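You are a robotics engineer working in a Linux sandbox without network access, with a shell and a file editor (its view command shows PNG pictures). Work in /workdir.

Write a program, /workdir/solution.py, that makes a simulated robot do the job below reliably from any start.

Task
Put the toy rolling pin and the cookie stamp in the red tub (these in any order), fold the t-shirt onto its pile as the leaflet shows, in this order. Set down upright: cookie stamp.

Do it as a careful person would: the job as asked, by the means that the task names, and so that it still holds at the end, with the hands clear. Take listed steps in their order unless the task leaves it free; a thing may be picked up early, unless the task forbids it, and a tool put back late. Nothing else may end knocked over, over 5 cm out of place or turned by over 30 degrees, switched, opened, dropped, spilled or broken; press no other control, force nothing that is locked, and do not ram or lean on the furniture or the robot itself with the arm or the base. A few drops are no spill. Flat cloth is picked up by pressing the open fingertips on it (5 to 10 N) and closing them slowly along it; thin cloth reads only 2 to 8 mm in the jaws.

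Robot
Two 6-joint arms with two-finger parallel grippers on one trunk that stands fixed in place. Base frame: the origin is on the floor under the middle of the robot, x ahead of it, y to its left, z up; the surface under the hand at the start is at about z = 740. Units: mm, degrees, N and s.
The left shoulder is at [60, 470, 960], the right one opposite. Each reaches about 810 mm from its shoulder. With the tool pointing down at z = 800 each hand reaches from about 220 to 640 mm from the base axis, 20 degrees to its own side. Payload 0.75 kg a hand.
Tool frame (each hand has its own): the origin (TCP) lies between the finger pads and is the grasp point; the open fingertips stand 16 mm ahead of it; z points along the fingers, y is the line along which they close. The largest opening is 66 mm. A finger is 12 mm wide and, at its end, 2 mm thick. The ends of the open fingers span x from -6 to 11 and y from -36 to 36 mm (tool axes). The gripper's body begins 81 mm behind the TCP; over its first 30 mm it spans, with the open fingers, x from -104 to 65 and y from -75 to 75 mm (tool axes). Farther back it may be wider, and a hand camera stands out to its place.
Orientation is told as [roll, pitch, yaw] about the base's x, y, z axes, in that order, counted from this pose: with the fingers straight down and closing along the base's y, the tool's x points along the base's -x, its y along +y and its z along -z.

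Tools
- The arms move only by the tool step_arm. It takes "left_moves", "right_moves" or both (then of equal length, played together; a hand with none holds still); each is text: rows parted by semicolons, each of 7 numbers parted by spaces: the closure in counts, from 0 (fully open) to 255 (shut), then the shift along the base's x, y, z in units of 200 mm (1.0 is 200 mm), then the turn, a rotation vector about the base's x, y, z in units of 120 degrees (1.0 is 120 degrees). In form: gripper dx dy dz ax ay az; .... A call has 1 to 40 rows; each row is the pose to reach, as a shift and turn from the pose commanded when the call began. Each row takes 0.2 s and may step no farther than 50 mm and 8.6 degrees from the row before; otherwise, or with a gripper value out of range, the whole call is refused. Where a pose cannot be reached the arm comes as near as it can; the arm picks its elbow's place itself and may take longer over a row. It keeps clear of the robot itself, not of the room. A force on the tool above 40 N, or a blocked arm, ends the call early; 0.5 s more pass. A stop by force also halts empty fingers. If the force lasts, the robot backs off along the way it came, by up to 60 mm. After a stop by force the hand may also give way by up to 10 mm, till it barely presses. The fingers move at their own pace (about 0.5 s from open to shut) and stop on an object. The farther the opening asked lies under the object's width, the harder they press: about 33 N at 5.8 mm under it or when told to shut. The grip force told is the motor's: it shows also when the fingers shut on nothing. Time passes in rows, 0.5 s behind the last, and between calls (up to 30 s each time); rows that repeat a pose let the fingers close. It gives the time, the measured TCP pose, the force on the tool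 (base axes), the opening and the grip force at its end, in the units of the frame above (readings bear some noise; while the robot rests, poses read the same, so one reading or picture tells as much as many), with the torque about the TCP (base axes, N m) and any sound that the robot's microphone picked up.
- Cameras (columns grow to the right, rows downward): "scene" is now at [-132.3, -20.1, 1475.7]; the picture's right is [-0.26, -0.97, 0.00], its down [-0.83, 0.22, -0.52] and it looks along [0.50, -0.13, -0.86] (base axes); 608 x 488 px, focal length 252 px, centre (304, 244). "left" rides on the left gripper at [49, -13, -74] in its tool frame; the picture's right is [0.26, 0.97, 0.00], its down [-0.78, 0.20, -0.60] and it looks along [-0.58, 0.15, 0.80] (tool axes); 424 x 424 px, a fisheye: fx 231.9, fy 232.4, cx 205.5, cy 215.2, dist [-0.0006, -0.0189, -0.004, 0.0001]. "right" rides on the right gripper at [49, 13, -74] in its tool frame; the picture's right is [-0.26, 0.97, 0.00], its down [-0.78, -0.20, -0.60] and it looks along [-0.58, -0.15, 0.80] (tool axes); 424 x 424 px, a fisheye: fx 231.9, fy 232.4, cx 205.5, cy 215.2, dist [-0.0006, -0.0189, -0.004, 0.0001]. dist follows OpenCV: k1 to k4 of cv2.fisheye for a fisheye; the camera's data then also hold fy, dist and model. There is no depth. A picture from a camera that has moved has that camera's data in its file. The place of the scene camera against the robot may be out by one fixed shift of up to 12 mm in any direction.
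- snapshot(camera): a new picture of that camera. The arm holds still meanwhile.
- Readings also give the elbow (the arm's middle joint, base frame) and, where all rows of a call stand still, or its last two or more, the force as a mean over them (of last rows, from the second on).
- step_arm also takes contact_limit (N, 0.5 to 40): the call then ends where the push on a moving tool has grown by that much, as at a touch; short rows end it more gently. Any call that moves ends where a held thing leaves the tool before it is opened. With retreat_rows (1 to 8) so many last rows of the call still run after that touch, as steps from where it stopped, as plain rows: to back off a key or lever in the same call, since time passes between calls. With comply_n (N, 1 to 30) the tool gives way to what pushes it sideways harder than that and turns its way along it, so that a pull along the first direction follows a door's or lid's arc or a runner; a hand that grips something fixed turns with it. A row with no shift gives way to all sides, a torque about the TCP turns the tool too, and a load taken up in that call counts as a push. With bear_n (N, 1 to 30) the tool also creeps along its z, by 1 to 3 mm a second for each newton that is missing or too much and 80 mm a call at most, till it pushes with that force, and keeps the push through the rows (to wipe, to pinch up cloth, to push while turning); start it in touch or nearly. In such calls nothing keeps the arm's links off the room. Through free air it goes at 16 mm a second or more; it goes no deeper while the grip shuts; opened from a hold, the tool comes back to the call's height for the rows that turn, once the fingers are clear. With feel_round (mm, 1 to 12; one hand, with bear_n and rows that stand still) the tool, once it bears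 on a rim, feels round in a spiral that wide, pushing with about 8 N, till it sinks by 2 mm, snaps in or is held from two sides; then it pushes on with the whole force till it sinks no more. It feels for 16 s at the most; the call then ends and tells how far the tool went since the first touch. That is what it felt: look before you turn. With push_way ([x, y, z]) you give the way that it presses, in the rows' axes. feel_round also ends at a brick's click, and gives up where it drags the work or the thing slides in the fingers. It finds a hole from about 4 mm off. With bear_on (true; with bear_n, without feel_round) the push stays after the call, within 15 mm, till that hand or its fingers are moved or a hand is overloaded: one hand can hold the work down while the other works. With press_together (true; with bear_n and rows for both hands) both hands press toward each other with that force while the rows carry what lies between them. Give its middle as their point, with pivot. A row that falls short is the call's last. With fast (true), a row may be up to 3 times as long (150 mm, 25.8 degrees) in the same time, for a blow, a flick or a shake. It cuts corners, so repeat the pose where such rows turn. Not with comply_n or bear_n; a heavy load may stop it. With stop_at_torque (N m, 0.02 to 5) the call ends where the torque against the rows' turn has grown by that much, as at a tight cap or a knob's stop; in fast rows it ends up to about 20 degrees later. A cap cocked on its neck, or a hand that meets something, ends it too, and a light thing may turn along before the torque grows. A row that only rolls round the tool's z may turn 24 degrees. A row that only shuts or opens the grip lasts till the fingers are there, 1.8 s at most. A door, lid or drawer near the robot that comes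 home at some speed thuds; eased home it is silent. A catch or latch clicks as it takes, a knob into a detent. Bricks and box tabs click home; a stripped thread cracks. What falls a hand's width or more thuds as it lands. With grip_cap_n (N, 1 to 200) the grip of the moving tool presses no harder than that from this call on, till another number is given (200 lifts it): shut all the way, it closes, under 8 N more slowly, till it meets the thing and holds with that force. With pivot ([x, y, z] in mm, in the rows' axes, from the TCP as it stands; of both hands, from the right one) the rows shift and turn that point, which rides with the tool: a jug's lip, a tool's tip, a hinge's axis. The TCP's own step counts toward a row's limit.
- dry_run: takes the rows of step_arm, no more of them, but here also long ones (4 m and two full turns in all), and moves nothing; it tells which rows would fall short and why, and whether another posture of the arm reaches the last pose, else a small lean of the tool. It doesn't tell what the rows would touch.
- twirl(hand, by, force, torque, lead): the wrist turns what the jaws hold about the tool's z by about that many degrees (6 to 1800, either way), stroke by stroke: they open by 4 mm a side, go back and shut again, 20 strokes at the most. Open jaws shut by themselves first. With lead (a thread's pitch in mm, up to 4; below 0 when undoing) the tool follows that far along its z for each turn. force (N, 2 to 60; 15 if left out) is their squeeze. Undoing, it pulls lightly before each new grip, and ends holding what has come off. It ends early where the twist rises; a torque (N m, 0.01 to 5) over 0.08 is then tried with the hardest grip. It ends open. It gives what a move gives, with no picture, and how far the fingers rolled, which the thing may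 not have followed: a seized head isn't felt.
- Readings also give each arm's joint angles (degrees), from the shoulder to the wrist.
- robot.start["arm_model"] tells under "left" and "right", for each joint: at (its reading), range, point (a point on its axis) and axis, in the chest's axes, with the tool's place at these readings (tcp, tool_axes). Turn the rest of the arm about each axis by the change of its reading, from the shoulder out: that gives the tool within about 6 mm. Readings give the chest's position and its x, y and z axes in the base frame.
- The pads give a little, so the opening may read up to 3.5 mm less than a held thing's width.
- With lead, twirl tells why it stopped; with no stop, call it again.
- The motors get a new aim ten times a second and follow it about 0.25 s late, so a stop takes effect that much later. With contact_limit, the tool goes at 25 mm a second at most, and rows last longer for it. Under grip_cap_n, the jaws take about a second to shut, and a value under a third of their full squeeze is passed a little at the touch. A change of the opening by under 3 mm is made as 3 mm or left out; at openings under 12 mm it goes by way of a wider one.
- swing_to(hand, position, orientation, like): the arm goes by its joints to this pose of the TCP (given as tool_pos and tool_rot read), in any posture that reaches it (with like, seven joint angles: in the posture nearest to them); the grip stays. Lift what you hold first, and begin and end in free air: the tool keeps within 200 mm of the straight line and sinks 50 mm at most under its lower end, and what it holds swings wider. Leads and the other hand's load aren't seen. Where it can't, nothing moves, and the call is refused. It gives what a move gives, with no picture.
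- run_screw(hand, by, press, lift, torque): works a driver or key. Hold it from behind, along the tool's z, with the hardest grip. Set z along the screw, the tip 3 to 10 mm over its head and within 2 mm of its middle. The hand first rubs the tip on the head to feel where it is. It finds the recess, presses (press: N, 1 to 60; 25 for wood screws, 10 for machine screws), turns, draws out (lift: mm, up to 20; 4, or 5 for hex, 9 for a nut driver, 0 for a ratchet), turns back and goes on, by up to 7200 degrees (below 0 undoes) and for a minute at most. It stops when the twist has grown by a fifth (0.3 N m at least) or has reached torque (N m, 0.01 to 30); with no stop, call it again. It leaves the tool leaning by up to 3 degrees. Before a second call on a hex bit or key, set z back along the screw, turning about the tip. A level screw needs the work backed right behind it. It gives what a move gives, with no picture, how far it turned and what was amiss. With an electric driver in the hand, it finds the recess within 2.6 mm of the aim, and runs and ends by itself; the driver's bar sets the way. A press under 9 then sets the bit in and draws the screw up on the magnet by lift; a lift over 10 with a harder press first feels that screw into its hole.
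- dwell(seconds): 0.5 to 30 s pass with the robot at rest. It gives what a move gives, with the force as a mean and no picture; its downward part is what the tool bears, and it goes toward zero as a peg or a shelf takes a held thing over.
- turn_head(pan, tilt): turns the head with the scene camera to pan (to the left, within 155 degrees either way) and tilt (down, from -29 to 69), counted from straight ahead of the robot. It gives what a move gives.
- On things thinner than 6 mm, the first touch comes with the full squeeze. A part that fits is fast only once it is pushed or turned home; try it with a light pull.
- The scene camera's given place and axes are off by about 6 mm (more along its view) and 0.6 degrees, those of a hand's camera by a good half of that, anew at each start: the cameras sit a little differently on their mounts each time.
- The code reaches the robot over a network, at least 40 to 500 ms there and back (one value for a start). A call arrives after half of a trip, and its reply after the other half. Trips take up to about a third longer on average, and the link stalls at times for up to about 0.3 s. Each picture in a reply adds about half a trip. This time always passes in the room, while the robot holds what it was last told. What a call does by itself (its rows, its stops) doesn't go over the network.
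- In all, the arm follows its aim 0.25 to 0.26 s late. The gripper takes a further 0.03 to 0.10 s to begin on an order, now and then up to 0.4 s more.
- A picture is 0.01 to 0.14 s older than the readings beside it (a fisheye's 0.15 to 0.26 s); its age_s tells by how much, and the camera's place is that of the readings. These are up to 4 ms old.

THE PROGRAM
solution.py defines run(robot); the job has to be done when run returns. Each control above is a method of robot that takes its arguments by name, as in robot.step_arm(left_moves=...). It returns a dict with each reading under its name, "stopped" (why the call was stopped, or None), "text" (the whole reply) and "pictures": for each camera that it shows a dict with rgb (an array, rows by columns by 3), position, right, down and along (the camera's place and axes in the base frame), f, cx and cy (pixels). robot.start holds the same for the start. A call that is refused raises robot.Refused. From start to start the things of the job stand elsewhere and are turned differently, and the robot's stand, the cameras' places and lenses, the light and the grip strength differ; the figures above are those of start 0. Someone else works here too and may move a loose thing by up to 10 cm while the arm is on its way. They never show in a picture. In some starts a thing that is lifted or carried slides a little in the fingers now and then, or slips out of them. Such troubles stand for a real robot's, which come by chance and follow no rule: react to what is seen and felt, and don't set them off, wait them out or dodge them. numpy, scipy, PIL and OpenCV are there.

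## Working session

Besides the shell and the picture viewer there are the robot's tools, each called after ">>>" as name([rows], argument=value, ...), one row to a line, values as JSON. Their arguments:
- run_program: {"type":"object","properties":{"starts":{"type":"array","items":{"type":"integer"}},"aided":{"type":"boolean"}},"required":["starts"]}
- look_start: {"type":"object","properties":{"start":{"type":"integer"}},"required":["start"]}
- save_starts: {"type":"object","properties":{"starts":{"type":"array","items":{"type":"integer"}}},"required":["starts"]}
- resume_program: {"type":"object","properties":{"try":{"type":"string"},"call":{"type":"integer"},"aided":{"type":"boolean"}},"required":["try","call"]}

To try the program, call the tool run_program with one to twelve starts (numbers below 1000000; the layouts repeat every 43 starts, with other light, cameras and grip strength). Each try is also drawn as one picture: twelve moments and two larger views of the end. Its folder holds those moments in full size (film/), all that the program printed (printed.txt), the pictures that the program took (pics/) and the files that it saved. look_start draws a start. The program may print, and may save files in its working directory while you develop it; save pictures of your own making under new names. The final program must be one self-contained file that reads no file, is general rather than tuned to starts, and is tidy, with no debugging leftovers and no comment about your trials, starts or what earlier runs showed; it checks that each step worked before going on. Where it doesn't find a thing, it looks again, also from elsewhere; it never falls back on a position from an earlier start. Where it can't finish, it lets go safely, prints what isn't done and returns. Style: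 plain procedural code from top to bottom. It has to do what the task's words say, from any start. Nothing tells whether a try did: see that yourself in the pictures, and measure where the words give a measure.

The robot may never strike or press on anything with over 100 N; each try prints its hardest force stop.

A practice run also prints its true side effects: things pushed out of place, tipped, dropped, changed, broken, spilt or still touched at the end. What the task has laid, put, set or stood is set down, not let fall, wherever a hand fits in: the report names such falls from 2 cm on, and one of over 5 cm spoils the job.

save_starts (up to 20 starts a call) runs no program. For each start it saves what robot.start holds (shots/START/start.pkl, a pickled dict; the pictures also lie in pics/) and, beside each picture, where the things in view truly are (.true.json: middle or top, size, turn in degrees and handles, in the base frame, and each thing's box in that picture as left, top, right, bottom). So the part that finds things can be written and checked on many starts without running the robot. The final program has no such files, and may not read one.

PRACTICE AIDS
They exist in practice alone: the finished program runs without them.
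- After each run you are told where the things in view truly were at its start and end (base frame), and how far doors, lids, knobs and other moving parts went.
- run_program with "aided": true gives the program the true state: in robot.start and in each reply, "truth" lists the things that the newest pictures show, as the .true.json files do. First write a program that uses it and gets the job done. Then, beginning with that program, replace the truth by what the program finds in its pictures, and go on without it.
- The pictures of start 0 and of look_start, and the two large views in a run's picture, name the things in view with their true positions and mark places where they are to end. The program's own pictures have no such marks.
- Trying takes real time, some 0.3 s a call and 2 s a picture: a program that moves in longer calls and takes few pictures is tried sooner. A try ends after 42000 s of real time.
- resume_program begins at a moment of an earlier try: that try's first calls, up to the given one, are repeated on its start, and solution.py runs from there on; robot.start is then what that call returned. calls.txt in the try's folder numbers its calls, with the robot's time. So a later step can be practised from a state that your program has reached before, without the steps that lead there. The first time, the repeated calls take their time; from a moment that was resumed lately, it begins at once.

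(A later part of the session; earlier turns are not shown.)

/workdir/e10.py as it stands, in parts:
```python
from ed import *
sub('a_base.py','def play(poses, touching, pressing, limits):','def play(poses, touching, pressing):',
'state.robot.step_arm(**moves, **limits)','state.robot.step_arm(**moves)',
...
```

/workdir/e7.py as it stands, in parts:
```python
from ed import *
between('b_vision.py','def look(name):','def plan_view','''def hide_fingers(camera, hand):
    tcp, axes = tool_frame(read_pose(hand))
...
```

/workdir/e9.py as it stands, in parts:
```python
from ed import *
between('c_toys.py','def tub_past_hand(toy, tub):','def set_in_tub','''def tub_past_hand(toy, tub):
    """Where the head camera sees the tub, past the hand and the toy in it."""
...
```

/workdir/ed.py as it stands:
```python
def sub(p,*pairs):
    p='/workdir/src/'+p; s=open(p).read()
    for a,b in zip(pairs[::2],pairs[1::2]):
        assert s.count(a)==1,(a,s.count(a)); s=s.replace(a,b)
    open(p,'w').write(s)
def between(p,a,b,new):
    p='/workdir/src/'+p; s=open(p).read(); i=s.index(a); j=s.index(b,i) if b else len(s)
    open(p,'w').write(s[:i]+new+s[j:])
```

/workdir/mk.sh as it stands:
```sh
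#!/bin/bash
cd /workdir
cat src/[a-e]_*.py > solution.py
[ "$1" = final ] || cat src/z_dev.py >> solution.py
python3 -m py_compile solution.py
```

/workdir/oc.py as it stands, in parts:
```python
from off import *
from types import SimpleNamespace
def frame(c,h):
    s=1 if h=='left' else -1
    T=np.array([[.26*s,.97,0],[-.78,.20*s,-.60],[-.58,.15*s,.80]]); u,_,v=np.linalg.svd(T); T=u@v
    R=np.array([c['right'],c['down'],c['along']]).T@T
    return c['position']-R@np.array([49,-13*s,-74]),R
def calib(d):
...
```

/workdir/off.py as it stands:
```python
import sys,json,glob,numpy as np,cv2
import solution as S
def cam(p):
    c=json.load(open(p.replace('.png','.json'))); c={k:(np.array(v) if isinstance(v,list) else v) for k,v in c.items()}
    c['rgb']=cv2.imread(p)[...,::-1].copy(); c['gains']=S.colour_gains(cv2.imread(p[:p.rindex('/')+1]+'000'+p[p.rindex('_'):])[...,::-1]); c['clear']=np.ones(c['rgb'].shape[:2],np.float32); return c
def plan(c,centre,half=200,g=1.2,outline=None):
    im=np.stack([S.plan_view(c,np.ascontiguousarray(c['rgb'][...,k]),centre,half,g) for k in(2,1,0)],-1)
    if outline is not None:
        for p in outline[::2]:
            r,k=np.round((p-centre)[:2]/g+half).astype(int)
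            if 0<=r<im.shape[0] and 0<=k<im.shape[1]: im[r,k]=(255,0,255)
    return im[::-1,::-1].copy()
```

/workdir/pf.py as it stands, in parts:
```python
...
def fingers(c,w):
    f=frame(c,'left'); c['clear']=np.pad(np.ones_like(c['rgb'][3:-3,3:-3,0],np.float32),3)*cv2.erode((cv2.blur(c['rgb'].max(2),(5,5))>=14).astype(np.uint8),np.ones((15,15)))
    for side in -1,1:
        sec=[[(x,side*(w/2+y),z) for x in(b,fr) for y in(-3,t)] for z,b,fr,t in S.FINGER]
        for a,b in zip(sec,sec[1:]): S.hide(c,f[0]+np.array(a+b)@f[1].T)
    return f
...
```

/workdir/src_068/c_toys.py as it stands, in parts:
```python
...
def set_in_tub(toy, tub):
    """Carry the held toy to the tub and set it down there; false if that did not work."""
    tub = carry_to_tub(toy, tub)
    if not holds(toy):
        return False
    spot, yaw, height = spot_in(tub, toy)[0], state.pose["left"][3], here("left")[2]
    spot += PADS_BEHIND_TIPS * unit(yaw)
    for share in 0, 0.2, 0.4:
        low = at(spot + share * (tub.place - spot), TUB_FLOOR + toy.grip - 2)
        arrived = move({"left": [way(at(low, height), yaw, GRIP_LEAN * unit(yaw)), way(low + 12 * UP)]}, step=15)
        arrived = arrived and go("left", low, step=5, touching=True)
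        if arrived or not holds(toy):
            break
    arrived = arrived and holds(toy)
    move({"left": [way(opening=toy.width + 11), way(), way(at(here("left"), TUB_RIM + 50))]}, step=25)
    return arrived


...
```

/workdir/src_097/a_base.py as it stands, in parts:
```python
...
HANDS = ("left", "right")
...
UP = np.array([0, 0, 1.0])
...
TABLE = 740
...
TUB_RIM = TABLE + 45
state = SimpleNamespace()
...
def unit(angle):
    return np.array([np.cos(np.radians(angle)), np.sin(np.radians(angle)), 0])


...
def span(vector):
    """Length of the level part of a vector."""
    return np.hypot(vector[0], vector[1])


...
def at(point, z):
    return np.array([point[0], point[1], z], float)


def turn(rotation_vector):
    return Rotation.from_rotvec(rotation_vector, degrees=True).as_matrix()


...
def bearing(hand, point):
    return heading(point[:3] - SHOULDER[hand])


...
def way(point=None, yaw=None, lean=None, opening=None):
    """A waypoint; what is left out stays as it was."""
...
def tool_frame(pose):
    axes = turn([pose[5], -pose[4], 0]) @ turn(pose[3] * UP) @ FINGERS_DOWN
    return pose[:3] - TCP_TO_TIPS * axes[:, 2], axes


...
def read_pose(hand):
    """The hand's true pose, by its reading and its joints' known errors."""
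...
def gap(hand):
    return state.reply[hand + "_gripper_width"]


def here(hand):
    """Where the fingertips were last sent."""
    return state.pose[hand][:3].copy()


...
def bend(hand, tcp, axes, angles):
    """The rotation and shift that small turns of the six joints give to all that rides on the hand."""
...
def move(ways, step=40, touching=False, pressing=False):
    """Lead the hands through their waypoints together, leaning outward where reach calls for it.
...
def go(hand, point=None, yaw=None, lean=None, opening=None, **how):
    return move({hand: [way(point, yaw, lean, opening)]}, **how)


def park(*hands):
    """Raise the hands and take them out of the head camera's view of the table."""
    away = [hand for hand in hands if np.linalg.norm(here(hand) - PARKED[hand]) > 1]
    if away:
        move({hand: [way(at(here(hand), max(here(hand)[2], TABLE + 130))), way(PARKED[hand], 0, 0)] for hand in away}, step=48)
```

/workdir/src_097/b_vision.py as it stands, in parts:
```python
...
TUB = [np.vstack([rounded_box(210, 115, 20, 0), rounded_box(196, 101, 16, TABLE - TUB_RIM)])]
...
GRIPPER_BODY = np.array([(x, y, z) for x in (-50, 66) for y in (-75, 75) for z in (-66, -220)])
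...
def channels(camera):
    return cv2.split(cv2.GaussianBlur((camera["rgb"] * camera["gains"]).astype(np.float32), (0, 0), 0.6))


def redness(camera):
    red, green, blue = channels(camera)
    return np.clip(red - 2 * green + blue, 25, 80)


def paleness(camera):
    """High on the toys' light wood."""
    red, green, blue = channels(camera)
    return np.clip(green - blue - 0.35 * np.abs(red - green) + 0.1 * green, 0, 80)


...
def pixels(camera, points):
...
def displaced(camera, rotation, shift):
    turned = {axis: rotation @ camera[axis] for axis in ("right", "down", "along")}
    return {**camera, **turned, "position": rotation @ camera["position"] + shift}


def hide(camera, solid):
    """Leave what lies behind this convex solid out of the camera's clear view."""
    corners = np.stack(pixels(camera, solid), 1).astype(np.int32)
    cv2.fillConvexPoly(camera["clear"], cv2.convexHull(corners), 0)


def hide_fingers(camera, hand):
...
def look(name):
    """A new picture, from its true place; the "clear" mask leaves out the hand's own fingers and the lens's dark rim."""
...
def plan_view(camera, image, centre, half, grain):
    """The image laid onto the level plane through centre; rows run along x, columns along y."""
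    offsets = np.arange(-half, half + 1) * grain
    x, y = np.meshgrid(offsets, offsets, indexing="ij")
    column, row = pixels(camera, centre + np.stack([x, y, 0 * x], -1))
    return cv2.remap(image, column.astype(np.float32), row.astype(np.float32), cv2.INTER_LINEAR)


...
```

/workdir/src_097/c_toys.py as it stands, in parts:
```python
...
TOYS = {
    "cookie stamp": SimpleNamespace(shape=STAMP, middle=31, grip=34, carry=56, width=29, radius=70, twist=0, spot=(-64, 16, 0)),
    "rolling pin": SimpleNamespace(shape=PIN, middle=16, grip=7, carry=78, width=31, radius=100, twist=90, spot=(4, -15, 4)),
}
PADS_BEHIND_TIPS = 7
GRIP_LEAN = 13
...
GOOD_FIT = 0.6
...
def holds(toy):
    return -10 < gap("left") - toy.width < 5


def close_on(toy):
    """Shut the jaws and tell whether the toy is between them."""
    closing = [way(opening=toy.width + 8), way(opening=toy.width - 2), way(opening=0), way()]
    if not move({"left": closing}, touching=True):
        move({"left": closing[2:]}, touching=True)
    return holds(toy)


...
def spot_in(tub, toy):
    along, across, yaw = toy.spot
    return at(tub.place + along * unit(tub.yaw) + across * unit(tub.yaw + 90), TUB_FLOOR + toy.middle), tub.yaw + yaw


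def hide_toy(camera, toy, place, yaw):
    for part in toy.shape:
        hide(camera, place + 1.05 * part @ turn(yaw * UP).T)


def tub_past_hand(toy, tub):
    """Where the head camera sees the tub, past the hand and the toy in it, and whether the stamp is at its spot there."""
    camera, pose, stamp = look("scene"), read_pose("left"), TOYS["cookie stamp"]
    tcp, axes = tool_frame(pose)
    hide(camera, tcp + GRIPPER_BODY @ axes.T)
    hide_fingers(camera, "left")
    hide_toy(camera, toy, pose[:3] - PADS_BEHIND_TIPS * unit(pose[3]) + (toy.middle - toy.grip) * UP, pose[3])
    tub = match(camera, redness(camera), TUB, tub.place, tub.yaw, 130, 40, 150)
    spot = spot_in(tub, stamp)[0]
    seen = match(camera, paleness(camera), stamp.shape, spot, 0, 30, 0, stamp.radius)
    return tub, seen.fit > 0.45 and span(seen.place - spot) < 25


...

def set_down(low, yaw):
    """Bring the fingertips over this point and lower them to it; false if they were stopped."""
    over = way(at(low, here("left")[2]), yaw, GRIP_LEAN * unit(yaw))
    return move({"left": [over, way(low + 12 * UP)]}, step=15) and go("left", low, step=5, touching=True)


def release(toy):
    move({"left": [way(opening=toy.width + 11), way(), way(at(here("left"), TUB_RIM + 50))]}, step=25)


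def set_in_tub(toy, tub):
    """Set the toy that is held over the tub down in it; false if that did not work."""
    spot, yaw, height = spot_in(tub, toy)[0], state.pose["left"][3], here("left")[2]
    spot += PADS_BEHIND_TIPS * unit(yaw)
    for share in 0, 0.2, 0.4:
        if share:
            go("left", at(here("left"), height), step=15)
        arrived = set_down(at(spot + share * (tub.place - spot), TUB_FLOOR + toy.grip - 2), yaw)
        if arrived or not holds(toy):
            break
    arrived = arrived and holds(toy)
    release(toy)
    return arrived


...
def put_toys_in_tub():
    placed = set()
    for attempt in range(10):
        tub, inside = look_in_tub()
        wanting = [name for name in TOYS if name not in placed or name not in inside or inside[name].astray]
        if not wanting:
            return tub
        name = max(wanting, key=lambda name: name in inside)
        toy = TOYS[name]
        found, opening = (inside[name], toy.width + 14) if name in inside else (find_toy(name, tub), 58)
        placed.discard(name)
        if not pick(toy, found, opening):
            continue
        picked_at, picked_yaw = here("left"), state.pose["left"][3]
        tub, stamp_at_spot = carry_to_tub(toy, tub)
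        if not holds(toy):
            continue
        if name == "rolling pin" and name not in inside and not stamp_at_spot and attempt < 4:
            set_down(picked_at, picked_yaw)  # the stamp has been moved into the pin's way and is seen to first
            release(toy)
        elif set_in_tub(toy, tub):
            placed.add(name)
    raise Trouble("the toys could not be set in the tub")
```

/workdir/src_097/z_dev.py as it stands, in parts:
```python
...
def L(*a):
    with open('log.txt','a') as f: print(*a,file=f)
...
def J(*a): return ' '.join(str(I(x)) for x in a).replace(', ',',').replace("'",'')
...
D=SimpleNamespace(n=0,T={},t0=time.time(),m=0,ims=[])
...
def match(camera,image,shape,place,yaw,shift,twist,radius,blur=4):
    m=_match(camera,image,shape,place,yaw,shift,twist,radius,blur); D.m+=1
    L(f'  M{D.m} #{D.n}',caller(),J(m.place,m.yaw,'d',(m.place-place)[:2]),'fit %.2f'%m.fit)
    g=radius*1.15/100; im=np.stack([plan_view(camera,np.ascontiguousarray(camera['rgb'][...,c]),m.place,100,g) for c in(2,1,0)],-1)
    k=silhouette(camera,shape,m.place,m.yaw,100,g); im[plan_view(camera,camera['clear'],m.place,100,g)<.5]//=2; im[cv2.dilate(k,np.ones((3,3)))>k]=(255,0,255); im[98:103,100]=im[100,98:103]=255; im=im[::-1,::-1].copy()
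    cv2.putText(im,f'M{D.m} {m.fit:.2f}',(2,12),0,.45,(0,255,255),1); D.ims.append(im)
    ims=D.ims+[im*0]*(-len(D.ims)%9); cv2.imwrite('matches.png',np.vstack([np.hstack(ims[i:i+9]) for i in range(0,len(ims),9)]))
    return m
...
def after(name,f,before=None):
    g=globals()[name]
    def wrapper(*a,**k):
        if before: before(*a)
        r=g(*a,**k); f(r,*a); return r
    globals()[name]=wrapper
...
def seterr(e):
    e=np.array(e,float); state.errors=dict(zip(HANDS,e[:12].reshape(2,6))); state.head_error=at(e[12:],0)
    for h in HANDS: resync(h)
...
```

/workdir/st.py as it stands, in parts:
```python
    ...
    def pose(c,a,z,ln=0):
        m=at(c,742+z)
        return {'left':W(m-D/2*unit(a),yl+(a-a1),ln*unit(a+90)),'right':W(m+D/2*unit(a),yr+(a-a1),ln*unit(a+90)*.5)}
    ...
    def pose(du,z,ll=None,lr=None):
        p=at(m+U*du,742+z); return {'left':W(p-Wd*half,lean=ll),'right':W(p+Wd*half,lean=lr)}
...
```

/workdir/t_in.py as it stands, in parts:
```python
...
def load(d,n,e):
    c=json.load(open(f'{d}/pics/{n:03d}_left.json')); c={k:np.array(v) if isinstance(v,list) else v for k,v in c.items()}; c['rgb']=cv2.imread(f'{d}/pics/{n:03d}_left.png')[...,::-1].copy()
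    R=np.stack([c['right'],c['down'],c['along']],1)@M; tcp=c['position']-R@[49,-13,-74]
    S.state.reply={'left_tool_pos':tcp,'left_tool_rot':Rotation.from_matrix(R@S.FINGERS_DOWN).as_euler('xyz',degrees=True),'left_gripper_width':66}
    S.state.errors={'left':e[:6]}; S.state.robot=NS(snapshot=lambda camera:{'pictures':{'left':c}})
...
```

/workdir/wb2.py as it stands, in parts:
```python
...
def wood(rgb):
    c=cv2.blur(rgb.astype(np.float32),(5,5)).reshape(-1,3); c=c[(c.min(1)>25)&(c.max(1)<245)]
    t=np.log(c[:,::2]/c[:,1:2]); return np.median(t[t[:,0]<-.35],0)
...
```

```bash
cd /workdir && cat > pf2.py <<'E'
from pf import *
V=[V[0],V[1]]
def one(d):
    ps=[p for p in sorted(glob.glob(d+'/pics/*.png'))]; out=[]
    for i,p in enumerate(ps[8:40],8):
        if 'left' not in p or 'scene' not in ps[i-1]: continue
        c=cam(p); t,R=fingers(c,66)
        if not 850<t[2]<880 or t[1]<60: continue
        sc=cam(ps[i-1]); tub=S.match(sc,S.redness(sc),S.TUB,S.at((500,150),785),0,300,90,150); tub=S.match(c,S.redness(c),S.TUB,tub.place,tub.yaw,130,30,150)
        row=[]
        for f in V:
            fingers(c,66); pale=f(c)
            for name,toy in reversed(S.TOYS.items()):
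                spot,yaw=S.spot_in(tub,toy)
                for along in 0,65,130:
                    s=S.match(c,pale,toy.shape,spot+along*S.unit(tub.yaw),yaw,45,toy.twist/4,toy.radius); s.fit*=S.plan_view(c,pale,s.place,4,2).mean()>S.TUB_SHEEN
                    if s.fit>.6 or toy.twist: break
                row.append(s.fit)
                if s.fit>.6: S.hide_toy(c,toy,s.place,s.yaw)
        out.append((d[-3:]+p[-12:-9],row))
    return out
if __name__=='__main__':
    R=sum(Pool(4).map(one,sum([glob.glob(f'runs/{k}_*') for k in('067','068','081','097')],[])),[]); a=np.array([r[1] for r in R]); print(len(a))
    for k,n in enumerate(('pin0','stamp0','pin1','stamp1')):
        v=np.sort(a[:,k]); print(n,(v>.6).sum(),v[v<=.6][-5:].round(2),v[v>.6][:5].round(2))
    print([(r[0],np.round(r[1],2).tolist()) for r in R if (r[1][0]>.6)!=(r[1][2]>.6) or (r[1][1]>.6)!=(r[1][3]>.6)])
E
python3 pf2.py; cat > pf3.py <<'E'
from pf import *
if __name__=='__main__':
    R=sum(Pool(4).map(one,sum([glob.glob(f'runs/{k}_*') for k in('067','068','081','097')],[])),[]); print([(r[0],r[1],np.round(r[5]).tolist(),np.round(r[3],2).tolist()) for r in R if r[5][1]>3])
E
python3 pf3.py
```

```text
141
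pin0 45 [0.3  0.3  0.3  0.33 0.34] [0.73 0.74 0.76 0.76 0.77]
stamp0 92 [0.   0.14 0.2  0.21 0.22] [0.77 0.77 0.78 0.78 0.78]
pin1 45 [0.3  0.3  0.31 0.33 0.34] [0.73 0.74 0.75 0.77 0.77]
stamp1 92 [0.   0.14 0.2  0.21 0.22] [0.74 0.75 0.75 0.76 0.76]
[]
[('182', 'r', [0.0, 13.0, 11.0, 11.0, 13.0], [0.74, 0.76, 0.77, 0.78, 0.75]), ('225', 'r', [0.0, 14.0, 14.0, 14.0, 14.0], [0.77, 0.7, 0.7, 0.7, 0.7])]
```

```bash
cd /workdir && cat > pf4.py <<'E'
from pf import *
ims=[]
for d,true,yaw in ('runs/097_start225',(327,166,756),119),('runs/081_start182',(327,166,756),119),('runs/097_start220',(355,86,756),-82):
    e=calib(d)
    for p in sorted(glob.glob(d+'/pics/*_left.png'))[3:14]:
        c=cam(p); t,R=fingers(c,58)
        if t[2]>827 or t[0]>380: continue
        c=S.displaced(c,*S.bend('left',t,R,e[:6])); ms=[S.match(c,f(c),S.PIN,np.array(true,float),yaw,45,22,100) for f in V[:2]]
        print(d[-3:],[(np.round([(m.place-true)@S.unit(yaw),(m.place-true)@S.unit(yaw+90)]).tolist(),round(m.yaw),round(m.fit,2)) for m in ms])
        ims+=[cv2.resize(x[::-1,::-1],(200,200),interpolation=cv2.INTER_AREA) for x in(c['rgb'][...,::-1],cv2.cvtColor((V[1](c)*3).astype(np.uint8),8))]; break
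cv2.imwrite('v/a.png',np.hstack(ims))
E
python3 pf4.py
```

```text
225 [([-1.0, 2.0], 119, np.float64(0.81)), ([-0.0, 3.0], 119, np.float64(0.75))]
182 [([-6.0, 9.0], 119, np.float64(0.75)), ([-6.0, 9.0], 119, np.float64(0.78))]
220 [([10.0, -9.0], -80, np.float64(0.61)), ([8.0, -10.0], -82, np.float64(0.75))]
```

View /workdir/v/a.png

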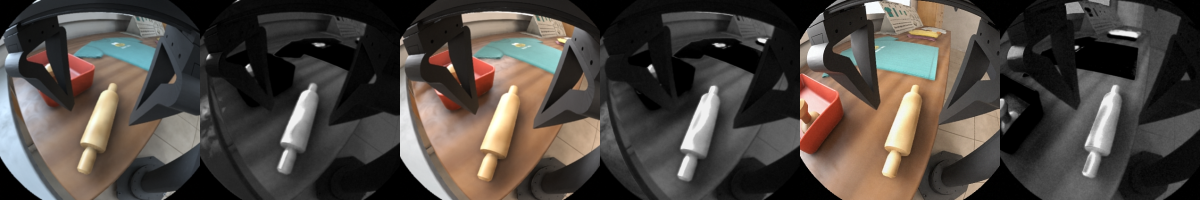

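```bash
cd /workdir && python3 - <<'E'
from ed import *
sub('b_vision.py','''    """High on the toys' light wood."""
    red, green, blue = channels(camera)
    return np.clip(green - blue - 0.35 * np.abs(red - green) + 0.1 * green, 0, 80)
''','''    """High on the toys' light wood, and in a hand's close view also on their glare."""
    red, green, blue = channels(camera)
    glare = np.maximum(green - 210, 0) if camera.get("model") == "fisheye" else 0
    return np.clip(green - blue - 0.35 * np.abs(red - green) + 0.1 * green + glare, 0, 80)
''')
E
cat >> src/z_dev.py <<'E'
def tilt_test(e):
    import pickle
    seterr(e); state.pose['left'][6]=0; p=here('left'); y=state.pose['left'][3]; c=p-7*unit(y)+9*UP; out=[]
    for t in 0,15,30,50,-15,-30:
        ln=13-t; g=c+(p-c)@turn(-t*unit(y-90)).T; g[2]=max(g[2],p[2])
        move({'left':[way(opening=46),way(),way(p+20*UP),way(g+20*UP,y,ln*unit(y)),way(g)]},step=20); close_on(TOYS['rolling pin'])
        move({'left':[way(at(g,TABLE+140)),way(at(p,TABLE+140),0,13*unit(0))]},step=30)
        if abs(t)<40: go('left',at(p,TABLE+85),step=30)
        out.append((t,look('left'),read_pose('left'))); L('  G',t,gap('left'),J(read_pose('left'),D.T.get('toy rolling pin',{}).get('centre',0)))
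        move({'left':[way(at(p,TABLE+140)),way(at(g,TABLE+140),y,ln*unit(y)),way(g+15*UP)]},step=30); go('left',g,step=8,touching=True)
    pickle.dump(out,open('tilt.pkl','wb'))
E
./mk.sh; echo "tilt_test($(python3 oc.py 097_start220 | cut -d' ' -f2))" > q/a; cat q/a
```

```text
tilt_test([-0.26,0.57,-0.17,-1.82,0.31,1.61,-0.93,0.24,-0.27,1.98,3.58,-1.06,-2.02,-6.75])
```

>>> resume_program(try="097_start220", call=53, aided=true)

```text
start 220: the program ran to its end; ended at 174 s after 44 calls; force stops 0; side effects: kid pin is still touched; picture: runs/101_start220/film.png
truly, at the start (base frame, mm): toy rolling pin middle [355.0, 86.0, 756.0], turned -82.0 degrees; kid tub top [555.0, 160.0, 744.0], turned -90.0 degrees; cookie stamp middle [492.0, 11.0, 771.0], turned -60.0 degrees; teal t-shirt middle [555.0, -189.0, 742.0], its own corners (two of the hem, then the upper outer ends) [[337.0, -57.0, 742.0], [364.0, -357.0, 743.0], [676.0, -410.0, 743.0], [635.0, 49.0, 743.0]], the middle of its top edge [734.0, -174.0, 742.0], 100% lying open; red tub middle [555.0, 160.0, 762.0], turned -90.0 degrees; hexagon cake middle [395.0, 560.0, 758.0], turned -90.0 degrees; folded yellow t-shirt middle [491.0, -555.0, 770.0], turned -83.0 degrees; folded pink t-shirt middle [497.0, -546.0, 750.0], turned -85.0 degrees
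truly, at the end (base frame, mm): toy rolling pin middle [353.0, 98.0, 757.0], turned -79.0 degrees; kid tub top [555.0, 160.0, 744.0], turned -90.0 degrees; cookie stamp middle [490.0, 168.0, 775.0], turned -44.0 degrees; teal t-shirt middle [555.0, -189.0, 742.0], its own corners (two of the hem, then the upper outer ends) [[337.0, -57.0, 742.0], [364.0, -357.0, 743.0], [676.0, -410.0, 743.0], [635.0, 49.0, 743.0]], the middle of its top edge [734.0, -174.0, 742.0], 100% lying open; red tub middle [555.0, 160.0, 762.0], turned -90.0 degrees; folded yellow t-shirt middle [491.0, -555.0, 770.0], turned -83.0 degrees; jam tart middle [415.0, -765.0, 750.0], turned -90.0 degrees; folded pink t-shirt middle [497.0, -546.0, 750.0], turned -85.0 degrees; chocolate brownie middle [505.0, -765.0, 751.0], turned -95.0 degrees; honey bun middle [415.0, -850.0, 752.0], turned -90.0 degrees; cake square middle [505.0, -850.0, 752.0], turned -86.0 degrees
```

```bash
cd /workdir && ./mk.sh final; grep -E '^  G|TROUBLE|!' runs/101_start220/log.txt | cut -c1-160; cat > tl.py <<'E'
from off import *
import pickle
ims=[]
for f in sorted(sum([glob.glob(f'runs/{a}/tilt.pkl') for a in sys.argv[1:]],[])):
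  for t,c,pose in pickle.load(open(f,'rb')):
    place=pose[:3]-7*S.unit(pose[3])+9*S.UP; pale=S.paleness(c)
    ms=[S.match(c,pale,S.PIN,place,pose[3],s,tw,r) for s,tw,r in((20,6,100),(12,0,70))]
    print(t,[(round(float(m.fit),2),((m.place-place)@S.turn(pose[3]*S.UP))[:2].round().tolist()) for m in ms])
    im=c['rgb'][...,::-1].copy()
    for part in S.PIN: cv2.polylines(im,[cv2.convexHull(np.stack(S.pixels(c,ms[0].place+part@S.turn(ms[0].yaw*S.UP).T),1).astype(np.int32))],True,(255,0,255),2)
    ims.append(cv2.resize(im[::-1,::-1],(200,200),interpolation=cv2.INTER_AREA))
cv2.imwrite('v/a.png',np.hstack(ims[:6]))
E
python3 tl.py '101_*'
```

```text
  G 0 29.6 [347,66,825,0,11,-1,30] [344,74,834]
  G 15 28.4 [349,66,828,0,11,-1,28] [342,74,836]
  G 30 29.6 [350,65,828,0,11,-1,30] [337,73,831]
  G 50 30.6 [351,66,875,0,11,-1,31] [336,73,871]
  G -15 30.4 [349,67,829,0,11,-1,30] [334,75,841]
  ! wrist tilt_test left [-45,36,-106,24,135,374] [351,62,751,-80,7,-42,46]
  ! wrist close_on<tilt_test left [-45,36,-106,24,135,374] [351,62,751,-80,7,-42,39]
  G -30 30.6 [348,65,827,0,11,-1,31] [333,72,844]
  ! wrist tilt_test left [-45,33,-102,24,130,374] [351,62,766,-80,7,-42,0]
  ! wrist tilt_test left [-45,35,-104,24,133,374] [351,62,759,-80,7,-42,0]
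0 [(0.64, [6.0, -3.0]), (0.63, [1.0, -2.0])]
15 [(0.66, [13.0, -0.0]), (0.62, [-0.0, -6.0])]
30 [(0.64, [28.0, 2.0]), (0.67, [-4.0, -8.0])]
50 [(0.59, [15.0, -1.0]), (0.5, [18.0, 3.0])]
-15 [(0.53, [-18.0, -1.0]), (0.46, [-8.0, 2.0])]
-30 [(0.17, [13.0, 23.0]), (0.11, [-10.0, 4.0])]
```

View /workdir/v/a.png

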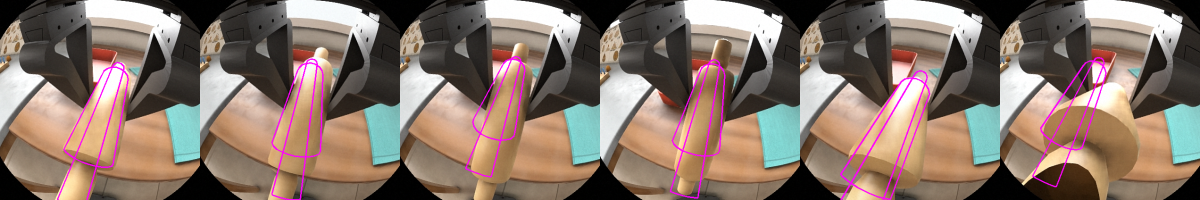

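```bash
cd /workdir && cat > tl.py <<'E'
from off import *
import pickle,time
T=(-30,-15,0,15,30,45,60)
def score(c,pose):
    place=pose[:3]-7*S.unit(pose[3])+9*S.UP; pale=cv2.resize(S.paleness(c),None,fx=.25,fy=.25,interpolation=cv2.INTER_AREA); clear=c['clear'][2::4,2::4]>0; out=[]
    for t in T:
        R=S.turn(pose[3]*S.UP)@S.turn([0,-t,0]); best=-1
        for s in range(-24,25,8):
          for v in -4,0,4:
            m=np.zeros(pale.shape,np.float32)
            for part in S.PIN: cv2.fillConvexPoly(m,cv2.convexHull(np.stack(S.pixels(c,place+(part+(s,v,0))@R.T),1).astype(np.int32)),1,shift=2)
            best=max(best,np.corrcoef(m[clear],pale[clear])[0,1])
        out.append(round(float(best),2))
    return out
for f in sorted(sum([glob.glob(f'runs/{a}/tilt.pkl') for a in sys.argv[1:]],[])):
  for t,c,pose in pickle.load(open(f,'rb')):
    place=pose[:3]-7*S.unit(pose[3])+9*S.UP; pale=S.paleness(c); t0=time.time()
    ms=[S.match(c,pale,[p@S.turn([0,-k,0]).T for p in S.PIN],place,pose[3],15,0,100) for k in T]; t1=time.time()
    print(t,[round(float(m.fit),2) for m in ms],score(c,pose),round(t1-t0,2),round(time.time()-t1,2))
E
python3 tl.py '101_*'
```

```text
0 [0.36, 0.55, 0.64, 0.44, 0.42, 0.58, 0.0] [0.53, 0.65, 0.68, 0.62, 0.56, 0.49, 0.42] 0.06 0.02
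15 [0.31, 0.44, 0.51, 0.76, 0.67, 0.64, 0.0] [0.54, 0.57, 0.65, 0.69, 0.64, 0.6, 0.54] 0.08 0.02
30 [0.3, 0.53, 0.61, 0.61, 0.65, 0.58, 0.0] [0.48, 0.52, 0.55, 0.6, 0.62, 0.59, 0.49] 0.07 0.02
50 [0.34, 0.41, 0.51, 0.6, 0.51, 0.21, 0.0] [0.42, 0.45, 0.46, 0.48, 0.48, 0.49, 0.45] 0.06 0.02
-15 [0.51, 0.61, 0.37, 0.2, 0.34, 0.3, 0.0] [0.58, 0.67, 0.6, 0.53, 0.47, 0.44, 0.4] 0.06 0.02
-30 [0.24, 0.23, 0.23, 0.18, 0.18, 0.13, 0.0] [0.4, 0.34, 0.26, 0.21, 0.19, 0.19, 0.19] 0.07 0.02
```

```bash
cd /workdir && cat > pc.py <<'E'
from oc import *
d='runs/'+sys.argv[1]; ps=[p for p in sorted(glob.glob(d+'/pics/*.png')) if '/000_' not in p]; sn=[int(l.split()[0]) for l in open(d+'/calls.txt') if 'snapshot' in l]
for p,n in list(zip(ps,sn))[5:24]:
    if 'left' in p and frame(cam(p),'left')[0][2]<827 and frame(cam(p),'left')[0][1]>20: print(n+2,end=' ')
E
./mk.sh; for r in 097_start242 097_start216; do python3 pc.py $r; echo "tilt_test($(python3 oc.py $r | cut -d' ' -f2))" > q/$r; done; ls q
```

```text
37 41 097_start216
097_start242
```

>>> resume_program(try="097_start216", call=41)

```text
start 216: the program ran to its end; ended at 148 s after 44 calls; force stops 1, the hardest at 52 N; side effects: kid pin is still touched; picture: runs/102_start216/film.png
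truly, at the start (base frame, mm): toy rolling pin middle [272.0, 189.0, 756.0], turned -98.0 degrees; kid tub top [455.0, 260.0, 744.0], turned -90.0 degrees; cookie stamp middle [387.0, 145.0, 771.0], turned -105.0 degrees; teal t-shirt middle [455.0, -89.0, 742.0], its own corners (two of the hem, then the upper outer ends) [[237.0, 43.0, 742.0], [264.0, -257.0, 743.0], [576.0, -310.0, 743.0], [535.0, 149.0, 743.0]], the middle of its top edge [634.0, -74.0, 742.0], 100% lying open; red tub middle [455.0, 260.0, 762.0], turned -90.0 degrees; folded yellow t-shirt middle [384.0, -456.0, 770.0], turned -81.0 degrees; folded pink t-shirt middle [388.0, -447.0, 750.0], turned -83.0 degrees
truly, at the end (base frame, mm): toy rolling pin middle [274.0, 199.0, 756.0], turned -94.0 degrees; kid tub top [455.0, 260.0, 744.0], turned -90.0 degrees; cookie stamp middle [395.0, 277.0, 775.0], turned -91.0 degrees; teal t-shirt middle [455.0, -89.0, 742.0], its own corners (two of the hem, then the upper outer ends) [[237.0, 43.0, 742.0], [264.0, -257.0, 743.0], [576.0, -310.0, 743.0], [535.0, 149.0, 743.0]], the middle of its top edge [634.0, -74.0, 742.0], 100% lying open; red tub middle [455.0, 260.0, 762.0], turned -90.0 degrees; jam tart middle [315.0, -665.0, 750.0], turned -90.0 degrees; chocolate brownie middle [405.0, -665.0, 751.0], turned -95.0 degrees; honey bun middle [315.0, -750.0, 752.0], turned -90.0 degrees; folded yellow t-shirt middle [384.0, -456.0, 770.0], turned -81.0 degrees; cake square middle [405.0, -750.0, 752.0], turned -86.0 degrees; folded pink t-shirt middle [388.0, -447.0, 750.0], turned -83.0 degrees; white pastry box inner wall middle [390.0, -852.0, 741.0], turned to 0.0 degrees (shut 90.0, open 0.0); white pastry box wall top middle [390.0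, -879.0, 741.0], turned to -0.0 degrees (shut 90.0, open 0.0); white pastry box right front ear middle [284.0, -906.0, 741.0], turned to -0.0 degrees (shut 90.0, open 0.0); t-shirt leaflet middle [648.0, -561.0, 873.0], turned -91.0 degrees; white pastry box front wall middle [390.0, -907.0, 741.0], turned to -0.0 degrees (shut 90.0, open 0.0)
truly, parts that move: white pastry box inner wall turns from 90 (shut) to 0 (open) degrees: 0 at the start, 0 to 0 on the way, 0 at the end; white pastry box wall top turns from 90 (shut) to 0 (open) degrees: -0 at the start, -0 to -0 on the way, -0 at the end; white pastry box right front ear turns from 90 (shut) to 0 (open) degrees: -0 at the start, -0 to -0 on the way, -0 at the end; white pastry box front wall turns from 90 (shut) to 0 (open) degrees: -0 at the start, -0 to -0 on the way, -0 at the end; white pastry box left front ear turns from 90 (shut) to 0 (open) degrees: -0 at the start, -0 to -0 on the way, -0 at the end
```

>>> resume_program(try="097_start242", call=37)

```text
start 242: the program ran to its end; ended at 155 s after 44 calls; force stops 1, the hardest at 50 N; side effects: none; picture: runs/103_start242/film.png
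truly, at the start (base frame, mm): toy rolling pin middle [357.0, 127.0, 756.0], turned -95.0 degrees; kid tub top [555.0, 160.0, 744.0], turned -90.0 degrees; cookie stamp middle [508.0, 2.0, 771.0], turned -89.0 degrees; teal t-shirt middle [555.0, -190.0, 742.0], its own corners (two of the hem, then the upper outer ends) [[337.0, -57.0, 742.0], [364.0, -357.0, 743.0], [676.0, -410.0, 743.0], [636.0, 49.0, 743.0]], the middle of its top edge [734.0, -174.0, 742.0], 100% lying open; red tub middle [555.0, 160.0, 762.0], turned -90.0 degrees
truly, at the end (base frame, mm): toy rolling pin middle [435.0, 123.0, 756.0], turned -88.0 degrees; kid tub top [555.0, 160.0, 744.0], turned -90.0 degrees; teal t-shirt middle [555.0, -190.0, 742.0], its own corners (two of the hem, then the upper outer ends) [[337.0, -57.0, 742.0], [364.0, -357.0, 743.0], [676.0, -410.0, 743.0], [636.0, 49.0, 743.0]], the middle of its top edge [734.0, -174.0, 742.0], 100% lying open; red tub middle [555.0, 160.0, 762.0], turned -90.0 degrees; jam tart middle [415.0, -765.0, 750.0], turned -90.0 degrees; folded yellow t-shirt middle [538.0, -572.0, 770.0], turned -64.0 degrees; chocolate brownie middle [505.0, -765.0, 751.0], turned -95.0 degrees; honey bun middle [415.0, -850.0, 752.0], turned -90.0 degrees; folded pink t-shirt middle [540.0, -562.0, 750.0], turned -67.0 degrees; cake square middle [505.0, -850.0, 752.0], turned -86.0 degrees; hexagon cake middle [395.0, 560.0, 758.0], turned -90.0 degrees; white pastry box inner wall middle [490.0, -952.0, 741.0], turned to 0.0 degrees (shut 90.0, open 0.0)
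truly, parts that move: white pastry box inner wall turns from 90 (shut) to 0 (open) degrees: 0 at the start, 0 to 0 on the way, 0 at the end
```

```bash
cd /workdir && ./mk.sh final; grep -hE '^  G|TROUBLE' runs/10[23]_*/log.txt | cut -c1-60 | tr '\n' ' '; python3 tl.py '101_*' '102_*' '103_*' | cut -d'[' -f1,3
```

```text
  G 0 29.5 [264,171,825,0,12,0,30] 0   G 15 30.0 [266,167,824,0,12,0,30] 0   G 30 30.7 [265,168,824,0,12,0,31] 0   G 50 30.7 [264,169,879,0,12,-1,31] 0   G -15 30.9 [263,169,827,0,12,-1,31] 0   G -30 30.7 [265,169,822,0,13,0,31] 0   G 0 29.8 [352,120,825,0,12,0,30] 0   G 15 28.8 [354,117,824,0,12,-1,29] 0   G 30 0.0 [355,121,818,-95,1,18,0] 0   G 50 0.0 [353,122,879,0,13,0,0] 0   G -15 0.0 [351,120,825,0,13,0,0] 0   G -30 0.0 [352,119,827,0,13,0,0] 0 0 [0.53, 0.65, 0.68, 0.62, 0.56, 0.49, 0.42] 0.07 0.02
15 [0.54, 0.57, 0.65, 0.69, 0.64, 0.6, 0.54] 0.08 0.02
30 [0.48, 0.52, 0.55, 0.6, 0.62, 0.59, 0.49] 0.06 0.02
50 [0.42, 0.45, 0.46, 0.48, 0.48, 0.49, 0.45] 0.07 0.02
-15 [0.58, 0.67, 0.6, 0.53, 0.47, 0.44, 0.4] 0.07 0.02
-30 [0.4, 0.34, 0.26, 0.21, 0.19, 0.19, 0.19] 0.07 0.02
0 [0.65, 0.76, 0.8, 0.73, 0.66, 0.57, 0.5] 0.06 0.02
15 [0.67, 0.69, 0.77, 0.75, 0.72, 0.68, 0.61] 0.06 0.02
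30 [0.59, 0.63, 0.64, 0.66, 0.65, 0.64, 0.62] 0.07 0.02
50 [0.55, 0.58, 0.6, 0.61, 0.61, 0.62, 0.62] 0.07 0.02
-15 [0.71, 0.8, 0.76, 0.7, 0.64, 0.57, 0.5] 0.07 0.02
-30 [0.71, 0.8, 0.74, 0.66, 0.57, 0.51, 0.45] 0.06 0.02
0 [0.62, 0.72, 0.73, 0.66, 0.6, 0.52, 0.45] 0.06 0.02
15 [0.56, 0.68, 0.74, 0.76, 0.7, 0.66, 0.58] 0.06 0.02
30 [0.46, 0.46, 0.48, 0.51, 0.53, 0.53, 0.52] 0.07 0.02
50 [0.42, 0.39, 0.37, 0.37, 0.37, 0.37, 0.36] 0.07 0.02
-15 [0.35, 0.27, 0.24, 0.21, 0.21, 0.22, 0.22] 0.07 0.02
-30 [0.36, 0.27, 0.24, 0.22, 0.21, 0.21, 0.21] 0.07 0.02
```

```bash
cd /workdir && cat > tl2.py <<'E'
from off import *
import pickle
T=(0,-25,30,55)
def masks(c,pose,t):
    place=pose[:3]-7*S.unit(pose[3])+9*S.UP; R=S.turn(pose[3]*S.UP)@S.turn([0,-t,0])
    for s in range(-24,25,6):
      for v in -4,0,4:
        for w in -4,0,4:
          m=np.zeros((106,106),np.float32)
          for part in S.PIN: cv2.fillConvexPoly(m,cv2.convexHull(np.stack(S.pixels(c,place+(part+(s,v,w))@R.T),1).astype(np.int32)),1,shift=2)
          yield m
def hp(x,s): return x-cv2.GaussianBlur(x,(0,0),s)
def gr(x,s): return np.dstack(np.gradient(cv2.GaussianBlur(x,(0,0),s)))
F={'raw':lambda x:x,'hp8':lambda x:hp(x,8),'hp4':lambda x:hp(x,4),'g1':lambda x:gr(x,1),'g2':lambda x:gr(x,2)}
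D=[x for f in sorted(glob.glob('runs/10[123]*/tilt.pkl')) for x in pickle.load(open(f,'rb')) if x[2][6]>20]
print([d[0] for d in D])
M=[[list(masks(c,pose,k)) for k in T] for t,c,pose in D]
for n,f in F.items():
    out=[]
    for (t,c,pose),ms in zip(D,M):
        pale=f(cv2.resize(S.paleness(c),None,fx=.25,fy=.25,interpolation=cv2.INTER_AREA)); clear=c['clear'][2::4,2::4]>0
        sc=[max(np.corrcoef(f(m)[clear].ravel(),pale[clear].ravel())[0,1] for m in mm) for mm in ms]; out.append(round(float(sc[0]/max(sc[1:])),2))
    print(n,out)
E
python3 tl2.py
```

```text
[0, 15, 30, 50, -15, -30, 0, 15, 30, 50, -15, -30, 0, 15]
raw [1.19, 1.02, 0.88, 0.93, 0.97, 0.68, 1.16, 1.06, 0.97, 0.97, 1.03, 1.0, 1.12, 1.07]
hp8 [1.9, 0.95, 0.64, 0.7, 1.07, 0.52, 1.85, 1.06, 0.69, 0.65, 1.23, 1.13, 2.04, 1.02]
hp4 [2.85, 0.77, 0.4, 0.49, 1.38, 0.5, 2.13, 0.94, 0.46, 0.37, 1.12, 1.04, 2.7, 0.95]
g1 [2.43, 0.88, 0.49, 0.56, 1.31, 0.57, 2.02, 1.03, 0.58, 0.47, 1.28, 1.18, 2.31, 1.02]
g2 [1.91, 0.98, 0.63, 0.74, 0.94, 0.68, 1.7, 1.1, 0.73, 0.62, 1.2, 1.21, 1.89, 1.05]
```

```bash
cd /workdir && python3 - <<'E'
from ed import *
sub('a_base.py','from types import SimpleNamespace\n','from itertools import product\nfrom types import SimpleNamespace\n')
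between('c_toys.py','def tub_past_hand','def set_down','''def held_place(toy, pose):
    return pose[:3] - PADS_BEHIND_TIPS * unit(pose[3]) + (toy.middle - toy.grip) * UP


def hangs_level(toy):
    """Whether the hand's camera sees the held toy level; once it has slid, it may dangle and catch on the tub."""
    camera, pose = look("left"), read_pose("left")

    def detail(image):
        small = cv2.resize(image, None, fx=0.25, fy=0.25, interpolation=cv2.INTER_AREA)
        return (small - cv2.GaussianBlur(small, (0, 0), 4))[camera["clear"][2::4, 2::4] > 0]

    pale, fits = detail(paleness(camera)), []
    for tilt, *slid in product((0, -30, 35, 55), range(-24, 25, 6), (-4, 0, 4), (-4, 0, 4)):
        sketch, axes = {**camera, "clear": np.ones_like(camera["clear"])}, turn(pose[3] * UP) @ turn([0, -tilt, 0])
        for part in toy.shape:
            hide(sketch, held_place(toy, pose) + (part + slid) @ axes.T)
        fits.append((np.corrcoef(detail(1 - sketch["clear"]), pale)[0, 1], tilt))
    return max(fits)[1] == 0


def holds_firm(toy):
    return holds(toy) and (not toy.twist or hangs_level(toy))


def tub_past_hand(toy, tub):
    """Where the head camera sees the tub, past the hand and the toy in it, and whether the stamp is at its spot there."""
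    camera, pose, stamp = look("scene"), read_pose("left"), TOYS["cookie stamp"]
    tcp, axes = tool_frame(pose)
    hide(camera, tcp + GRIPPER_BODY @ axes.T)
    hide_fingers(camera, "left")
    hide_toy(camera, toy, held_place(toy, pose), pose[3])
    tub = match(camera, redness(camera), TUB, tub.place, tub.yaw, 130, 40, 150)
    spot = spot_in(tub, stamp)[0]
    seen = match(camera, paleness(camera), stamp.shape, spot, 0, 30, 0, stamp.radius)
    return tub, seen.fit > 0.45 and span(seen.place - spot) < 25


def carry_to_tub(toy, tub):
    """Bring the held toy over the tub, following that if it has been moved.

    Gives the tub as last seen, or None if the toy did not stay firm in the fingers.
    """
    raised, first_yaw, onward = at(here("left"), TABLE + toy.carry + toy.grip), state.pose["left"][3], 0
    yaw = spot_in(tub, toy)[1] if toy.twist else first_yaw
    move({"left": [way(raised, 0.75 * first_yaw + 0.25 * yaw), way(raised, yaw, GRIP_LEAN * unit(yaw))]}, step=30)
    if not holds_firm(toy):
        return None
    for _ in range(4):
        spot, yaw = spot_in(tub, toy)
        yaw = yaw if toy.twist else bearing("left", spot)
        go("left", at(spot + onward * unit(0), raised[2]), yaw, GRIP_LEAN * unit(yaw), step=30)
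        if not holds_firm(toy):
            return None
        seen, stamp_at_spot = tub_past_hand(toy, tub)
        if seen.fit < GOOD_FIT:
            onward = 80  # the gripper covers a tub that lies farther off
        elif span(seen.place - tub.place) > 20:
            tub, onward = seen, 0
        else:
            break
    return SimpleNamespace(place=tub.place, yaw=tub.yaw, stamp_at_spot=stamp_at_spot)


''')
sub('c_toys.py','''def set_in_tub(toy, tub):''','''def put_back(toy, low, yaw):
    """Return the toy to where it was picked, high enough for a dangling end to clear the tub."""
    if span(here("left") - low) > 20:
        go("left", at(here("left"), TUB_RIM + 105), step=30)
    set_down(low, yaw)
    release(toy)


def set_in_tub(toy, tub):''',
'''        tub, stamp_at_spot = carry_to_tub(toy, tub)
        if not holds(toy):
            continue
        if name == "rolling pin" and name not in inside and not stamp_at_spot and attempt < 4:
            set_down(picked_at, picked_yaw)  # the stamp has been moved into the pin's way and is seen to first
            release(toy)
''','''        tub = carry_to_tub(toy, tub)
        if not holds(toy):
            continue
        needs_room = name == "rolling pin" and name not in inside and attempt < 4
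        if tub is None or (needs_room and not tub.stamp_at_spot):
            put_back(toy, picked_at, picked_yaw)
''')
E
cat >> src/z_dev.py <<'E'
after('hangs_level',lambda r,*a:L('  G level',r))
def dangle_test(e,t,when):
    global close_on,hangs_level
    seterr(e); state.pose['left'][6]=0; release(TOYS['rolling pin']); real=close_on; n=[0]; hl=hangs_level; k=[0]
    def close_on(toy):
        n[0]+=toy.twist>0
        if n[0]==1 and toy.twist:
            p=here('left'); y=state.pose['left'][3]; c=p-7*unit(y)+9*UP; g=c+(p-c)@turn(-t*unit(y-90)).T+10*unit(y); g[2]=max(g[2],p[2])
            move({'left':[way(p+20*UP),way(g+20*UP,y,(13-t)*unit(y)),way(g)]},step=20)
        return real(toy)
    def hangs_level(toy):
        k[0]+=1; r=hl(toy); return True if k[0]<when else r
    put_toys_in_tub(); park(*HANDS)
E
./mk.sh; echo "dangle_test([-0.26,0.57,-0.17,-1.82,0.31,1.61,-0.93,0.24,-0.27,1.98,3.58,-1.06,-2.02,-6.75],55,1)" > q/a; echo "dangle_test($(python3 oc.py 097_start216 | cut -d' ' -f2),45,2)" > q/b; echo "seterr($(python3 oc.py 097_start242 | cut -d' ' -f2)); wake(); strip,home=measure_strip(),find_pile(); p=fetch_pile(home,strip); fold_onto_pile(measure_strip(),p); o=square_up(p); clear_hands(); return_pile(p,home,o); clear_hands()" > q/c
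```

```text
(no output)
```

>>> resume_program(try="097_start220", call=53)

```text
start 220: the program ran to its end; ended at 174 s after 58 calls; force stops 0; side effects: none; picture: runs/104_start220/film.png
truly, at the start (base frame, mm): toy rolling pin middle [355.0, 86.0, 756.0], turned -82.0 degrees; kid tub top [555.0, 160.0, 744.0], turned -90.0 degrees; cookie stamp middle [492.0, 11.0, 771.0], turned -60.0 degrees; teal t-shirt middle [555.0, -189.0, 742.0], its own corners (two of the hem, then the upper outer ends) [[337.0, -57.0, 742.0], [364.0, -357.0, 743.0], [676.0, -410.0, 743.0], [635.0, 49.0, 743.0]], the middle of its top edge [734.0, -174.0, 742.0], 100% lying open; red tub middle [555.0, 160.0, 762.0], turned -90.0 degrees; hexagon cake middle [395.0, 560.0, 758.0], turned -90.0 degrees; folded yellow t-shirt middle [491.0, -555.0, 770.0], turned -83.0 degrees; folded pink t-shirt middle [497.0, -546.0, 750.0], turned -85.0 degrees
truly, at the end (base frame, mm): toy rolling pin middle [567.0, 147.0, 760.0], turned 5.0 degrees; kid tub top [557.0, 153.0, 744.0], turned -90.0 degrees; cookie stamp middle [495.0, 171.0, 775.0], turned -44.0 degrees; teal t-shirt middle [555.0, -189.0, 742.0], its own corners (two of the hem, then the upper outer ends) [[337.0, -57.0, 742.0], [364.0, -357.0, 743.0], [676.0, -410.0, 743.0], [635.0, 49.0, 743.0]], the middle of its top edge [734.0, -174.0, 742.0], 100% lying open; hexagon cake middle [395.0, 560.0, 758.0], turned -90.0 degrees; folded yellow t-shirt middle [491.0, -555.0, 770.0], turned -83.0 degrees; jam tart middle [415.0, -765.0, 750.0], turned -90.0 degrees; folded pink t-shirt middle [497.0, -546.0, 750.0], turned -85.0 degrees; hexagon cake middle [395.0, 650.0, 758.0],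 turned -90.0 degrees; chocolate brownie middle [505.0, -765.0, 751.0], turned -95.0 degrees; honey bun middle [415.0, -850.0, 752.0], turned -90.0 degrees; birthday candle middle [524.0, 620.0, 775.0], turned -90.0 degrees; low wooden block middle [500.0, 670.0, 753.0], turned -90.0 degrees; cake square middle [505.0, -850.0, 752.0], turned -86.0 degrees; birthday candle middle [524.0, 670.0, 775.0], turned -90.0 degrees
```

>>> resume_program(try="097_start216", call=41)

```text
start 216: the program ran to its end; ended at 152 s after 60 calls; force stops 0; side effects: kid tub was pushed out of place; picture: runs/105_start216/film.png
truly, at the start (base frame, mm): toy rolling pin middle [272.0, 189.0, 756.0], turned -98.0 degrees; kid tub top [455.0, 260.0, 744.0], turned -90.0 degrees; cookie stamp middle [387.0, 145.0, 771.0], turned -105.0 degrees; teal t-shirt middle [455.0, -89.0, 742.0], its own corners (two of the hem, then the upper outer ends) [[237.0, 43.0, 742.0], [264.0, -257.0, 743.0], [576.0, -310.0, 743.0], [535.0, 149.0, 743.0]], the middle of its top edge [634.0, -74.0, 742.0], 100% lying open; red tub middle [455.0, 260.0, 762.0], turned -90.0 degrees; folded yellow t-shirt middle [384.0, -456.0, 770.0], turned -81.0 degrees; folded pink t-shirt middle [388.0, -447.0, 750.0], turned -83.0 degrees
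truly, at the end (base frame, mm): toy rolling pin middle [523.0, 279.0, 760.0], turned 16.0 degrees; kid tub top [529.0, 296.0, 744.0], turned -80.0 degrees; cookie stamp middle [463.0, 302.0, 775.0], turned -82.0 degrees; teal t-shirt middle [455.0, -89.0, 742.0], its own corners (two of the hem, then the upper outer ends) [[237.0, 43.0, 742.0], [264.0, -257.0, 743.0], [576.0, -310.0, 743.0], [535.0, 149.0, 743.0]], the middle of its top edge [634.0, -74.0, 742.0], 100% lying open; jam tart middle [315.0, -665.0, 750.0], turned -90.0 degrees; chocolate brownie middle [405.0, -665.0, 751.0], turned -95.0 degrees; honey bun middle [315.0, -750.0, 752.0], turned -90.0 degrees; folded yellow t-shirt middle [384.0, -456.0, 770.0], turned -81.0 degrees; cake square middle [405.0, -750.0, 752.0], turned -86.0 degrees; folded pink t-shirt middle [388.0, -447.0, 750.0], turned -83.0 degrees; hexagon cake middle [295.0, 660.0, 758.0], turned -90.0 degrees; red tub middle [529.0, 296.0, 762.0], turned -80.0 degrees; white pastry box inner wall middle [390.0, -852.0, 741.0], turned to 0.0 degrees (shut 90.0, open 0.0); birthday candle middle [424.0, 720.0, 775.0], turned -90.0 degrees; white pastry box wall top middle [390.0, -879.0, 741.0], turned to -0.0 degrees (shut 90.0, open 0.0); white pastry box right front ear middle [284.0, -906.0, 741.0], turned to -0.0 degrees (shut 90.0, open 0.0)
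truly, parts that move: white pastry box inner wall turns from 90 (shut) to 0 (open) degrees: 0 at the start, 0 to 0 on the way, 0 at the end; white pastry box wall top turns from 90 (shut) to 0 (open) degrees: -0 at the start, -0 to -0 on the way, -0 at the end; white pastry box right front ear turns from 90 (shut) to 0 (open) degrees: -0 at the start, -0 to -0 on the way, -0 at the end; white pastry box front wall turns from 90 (shut) to 0 (open) degrees: -0 at the start, -0 to -0 on the way, -0 at the end; white pastry box left front ear turns from 90 (shut) to 0 (open) degrees: -0 at the start, -0 to -0 on the way, -0 at the end
```

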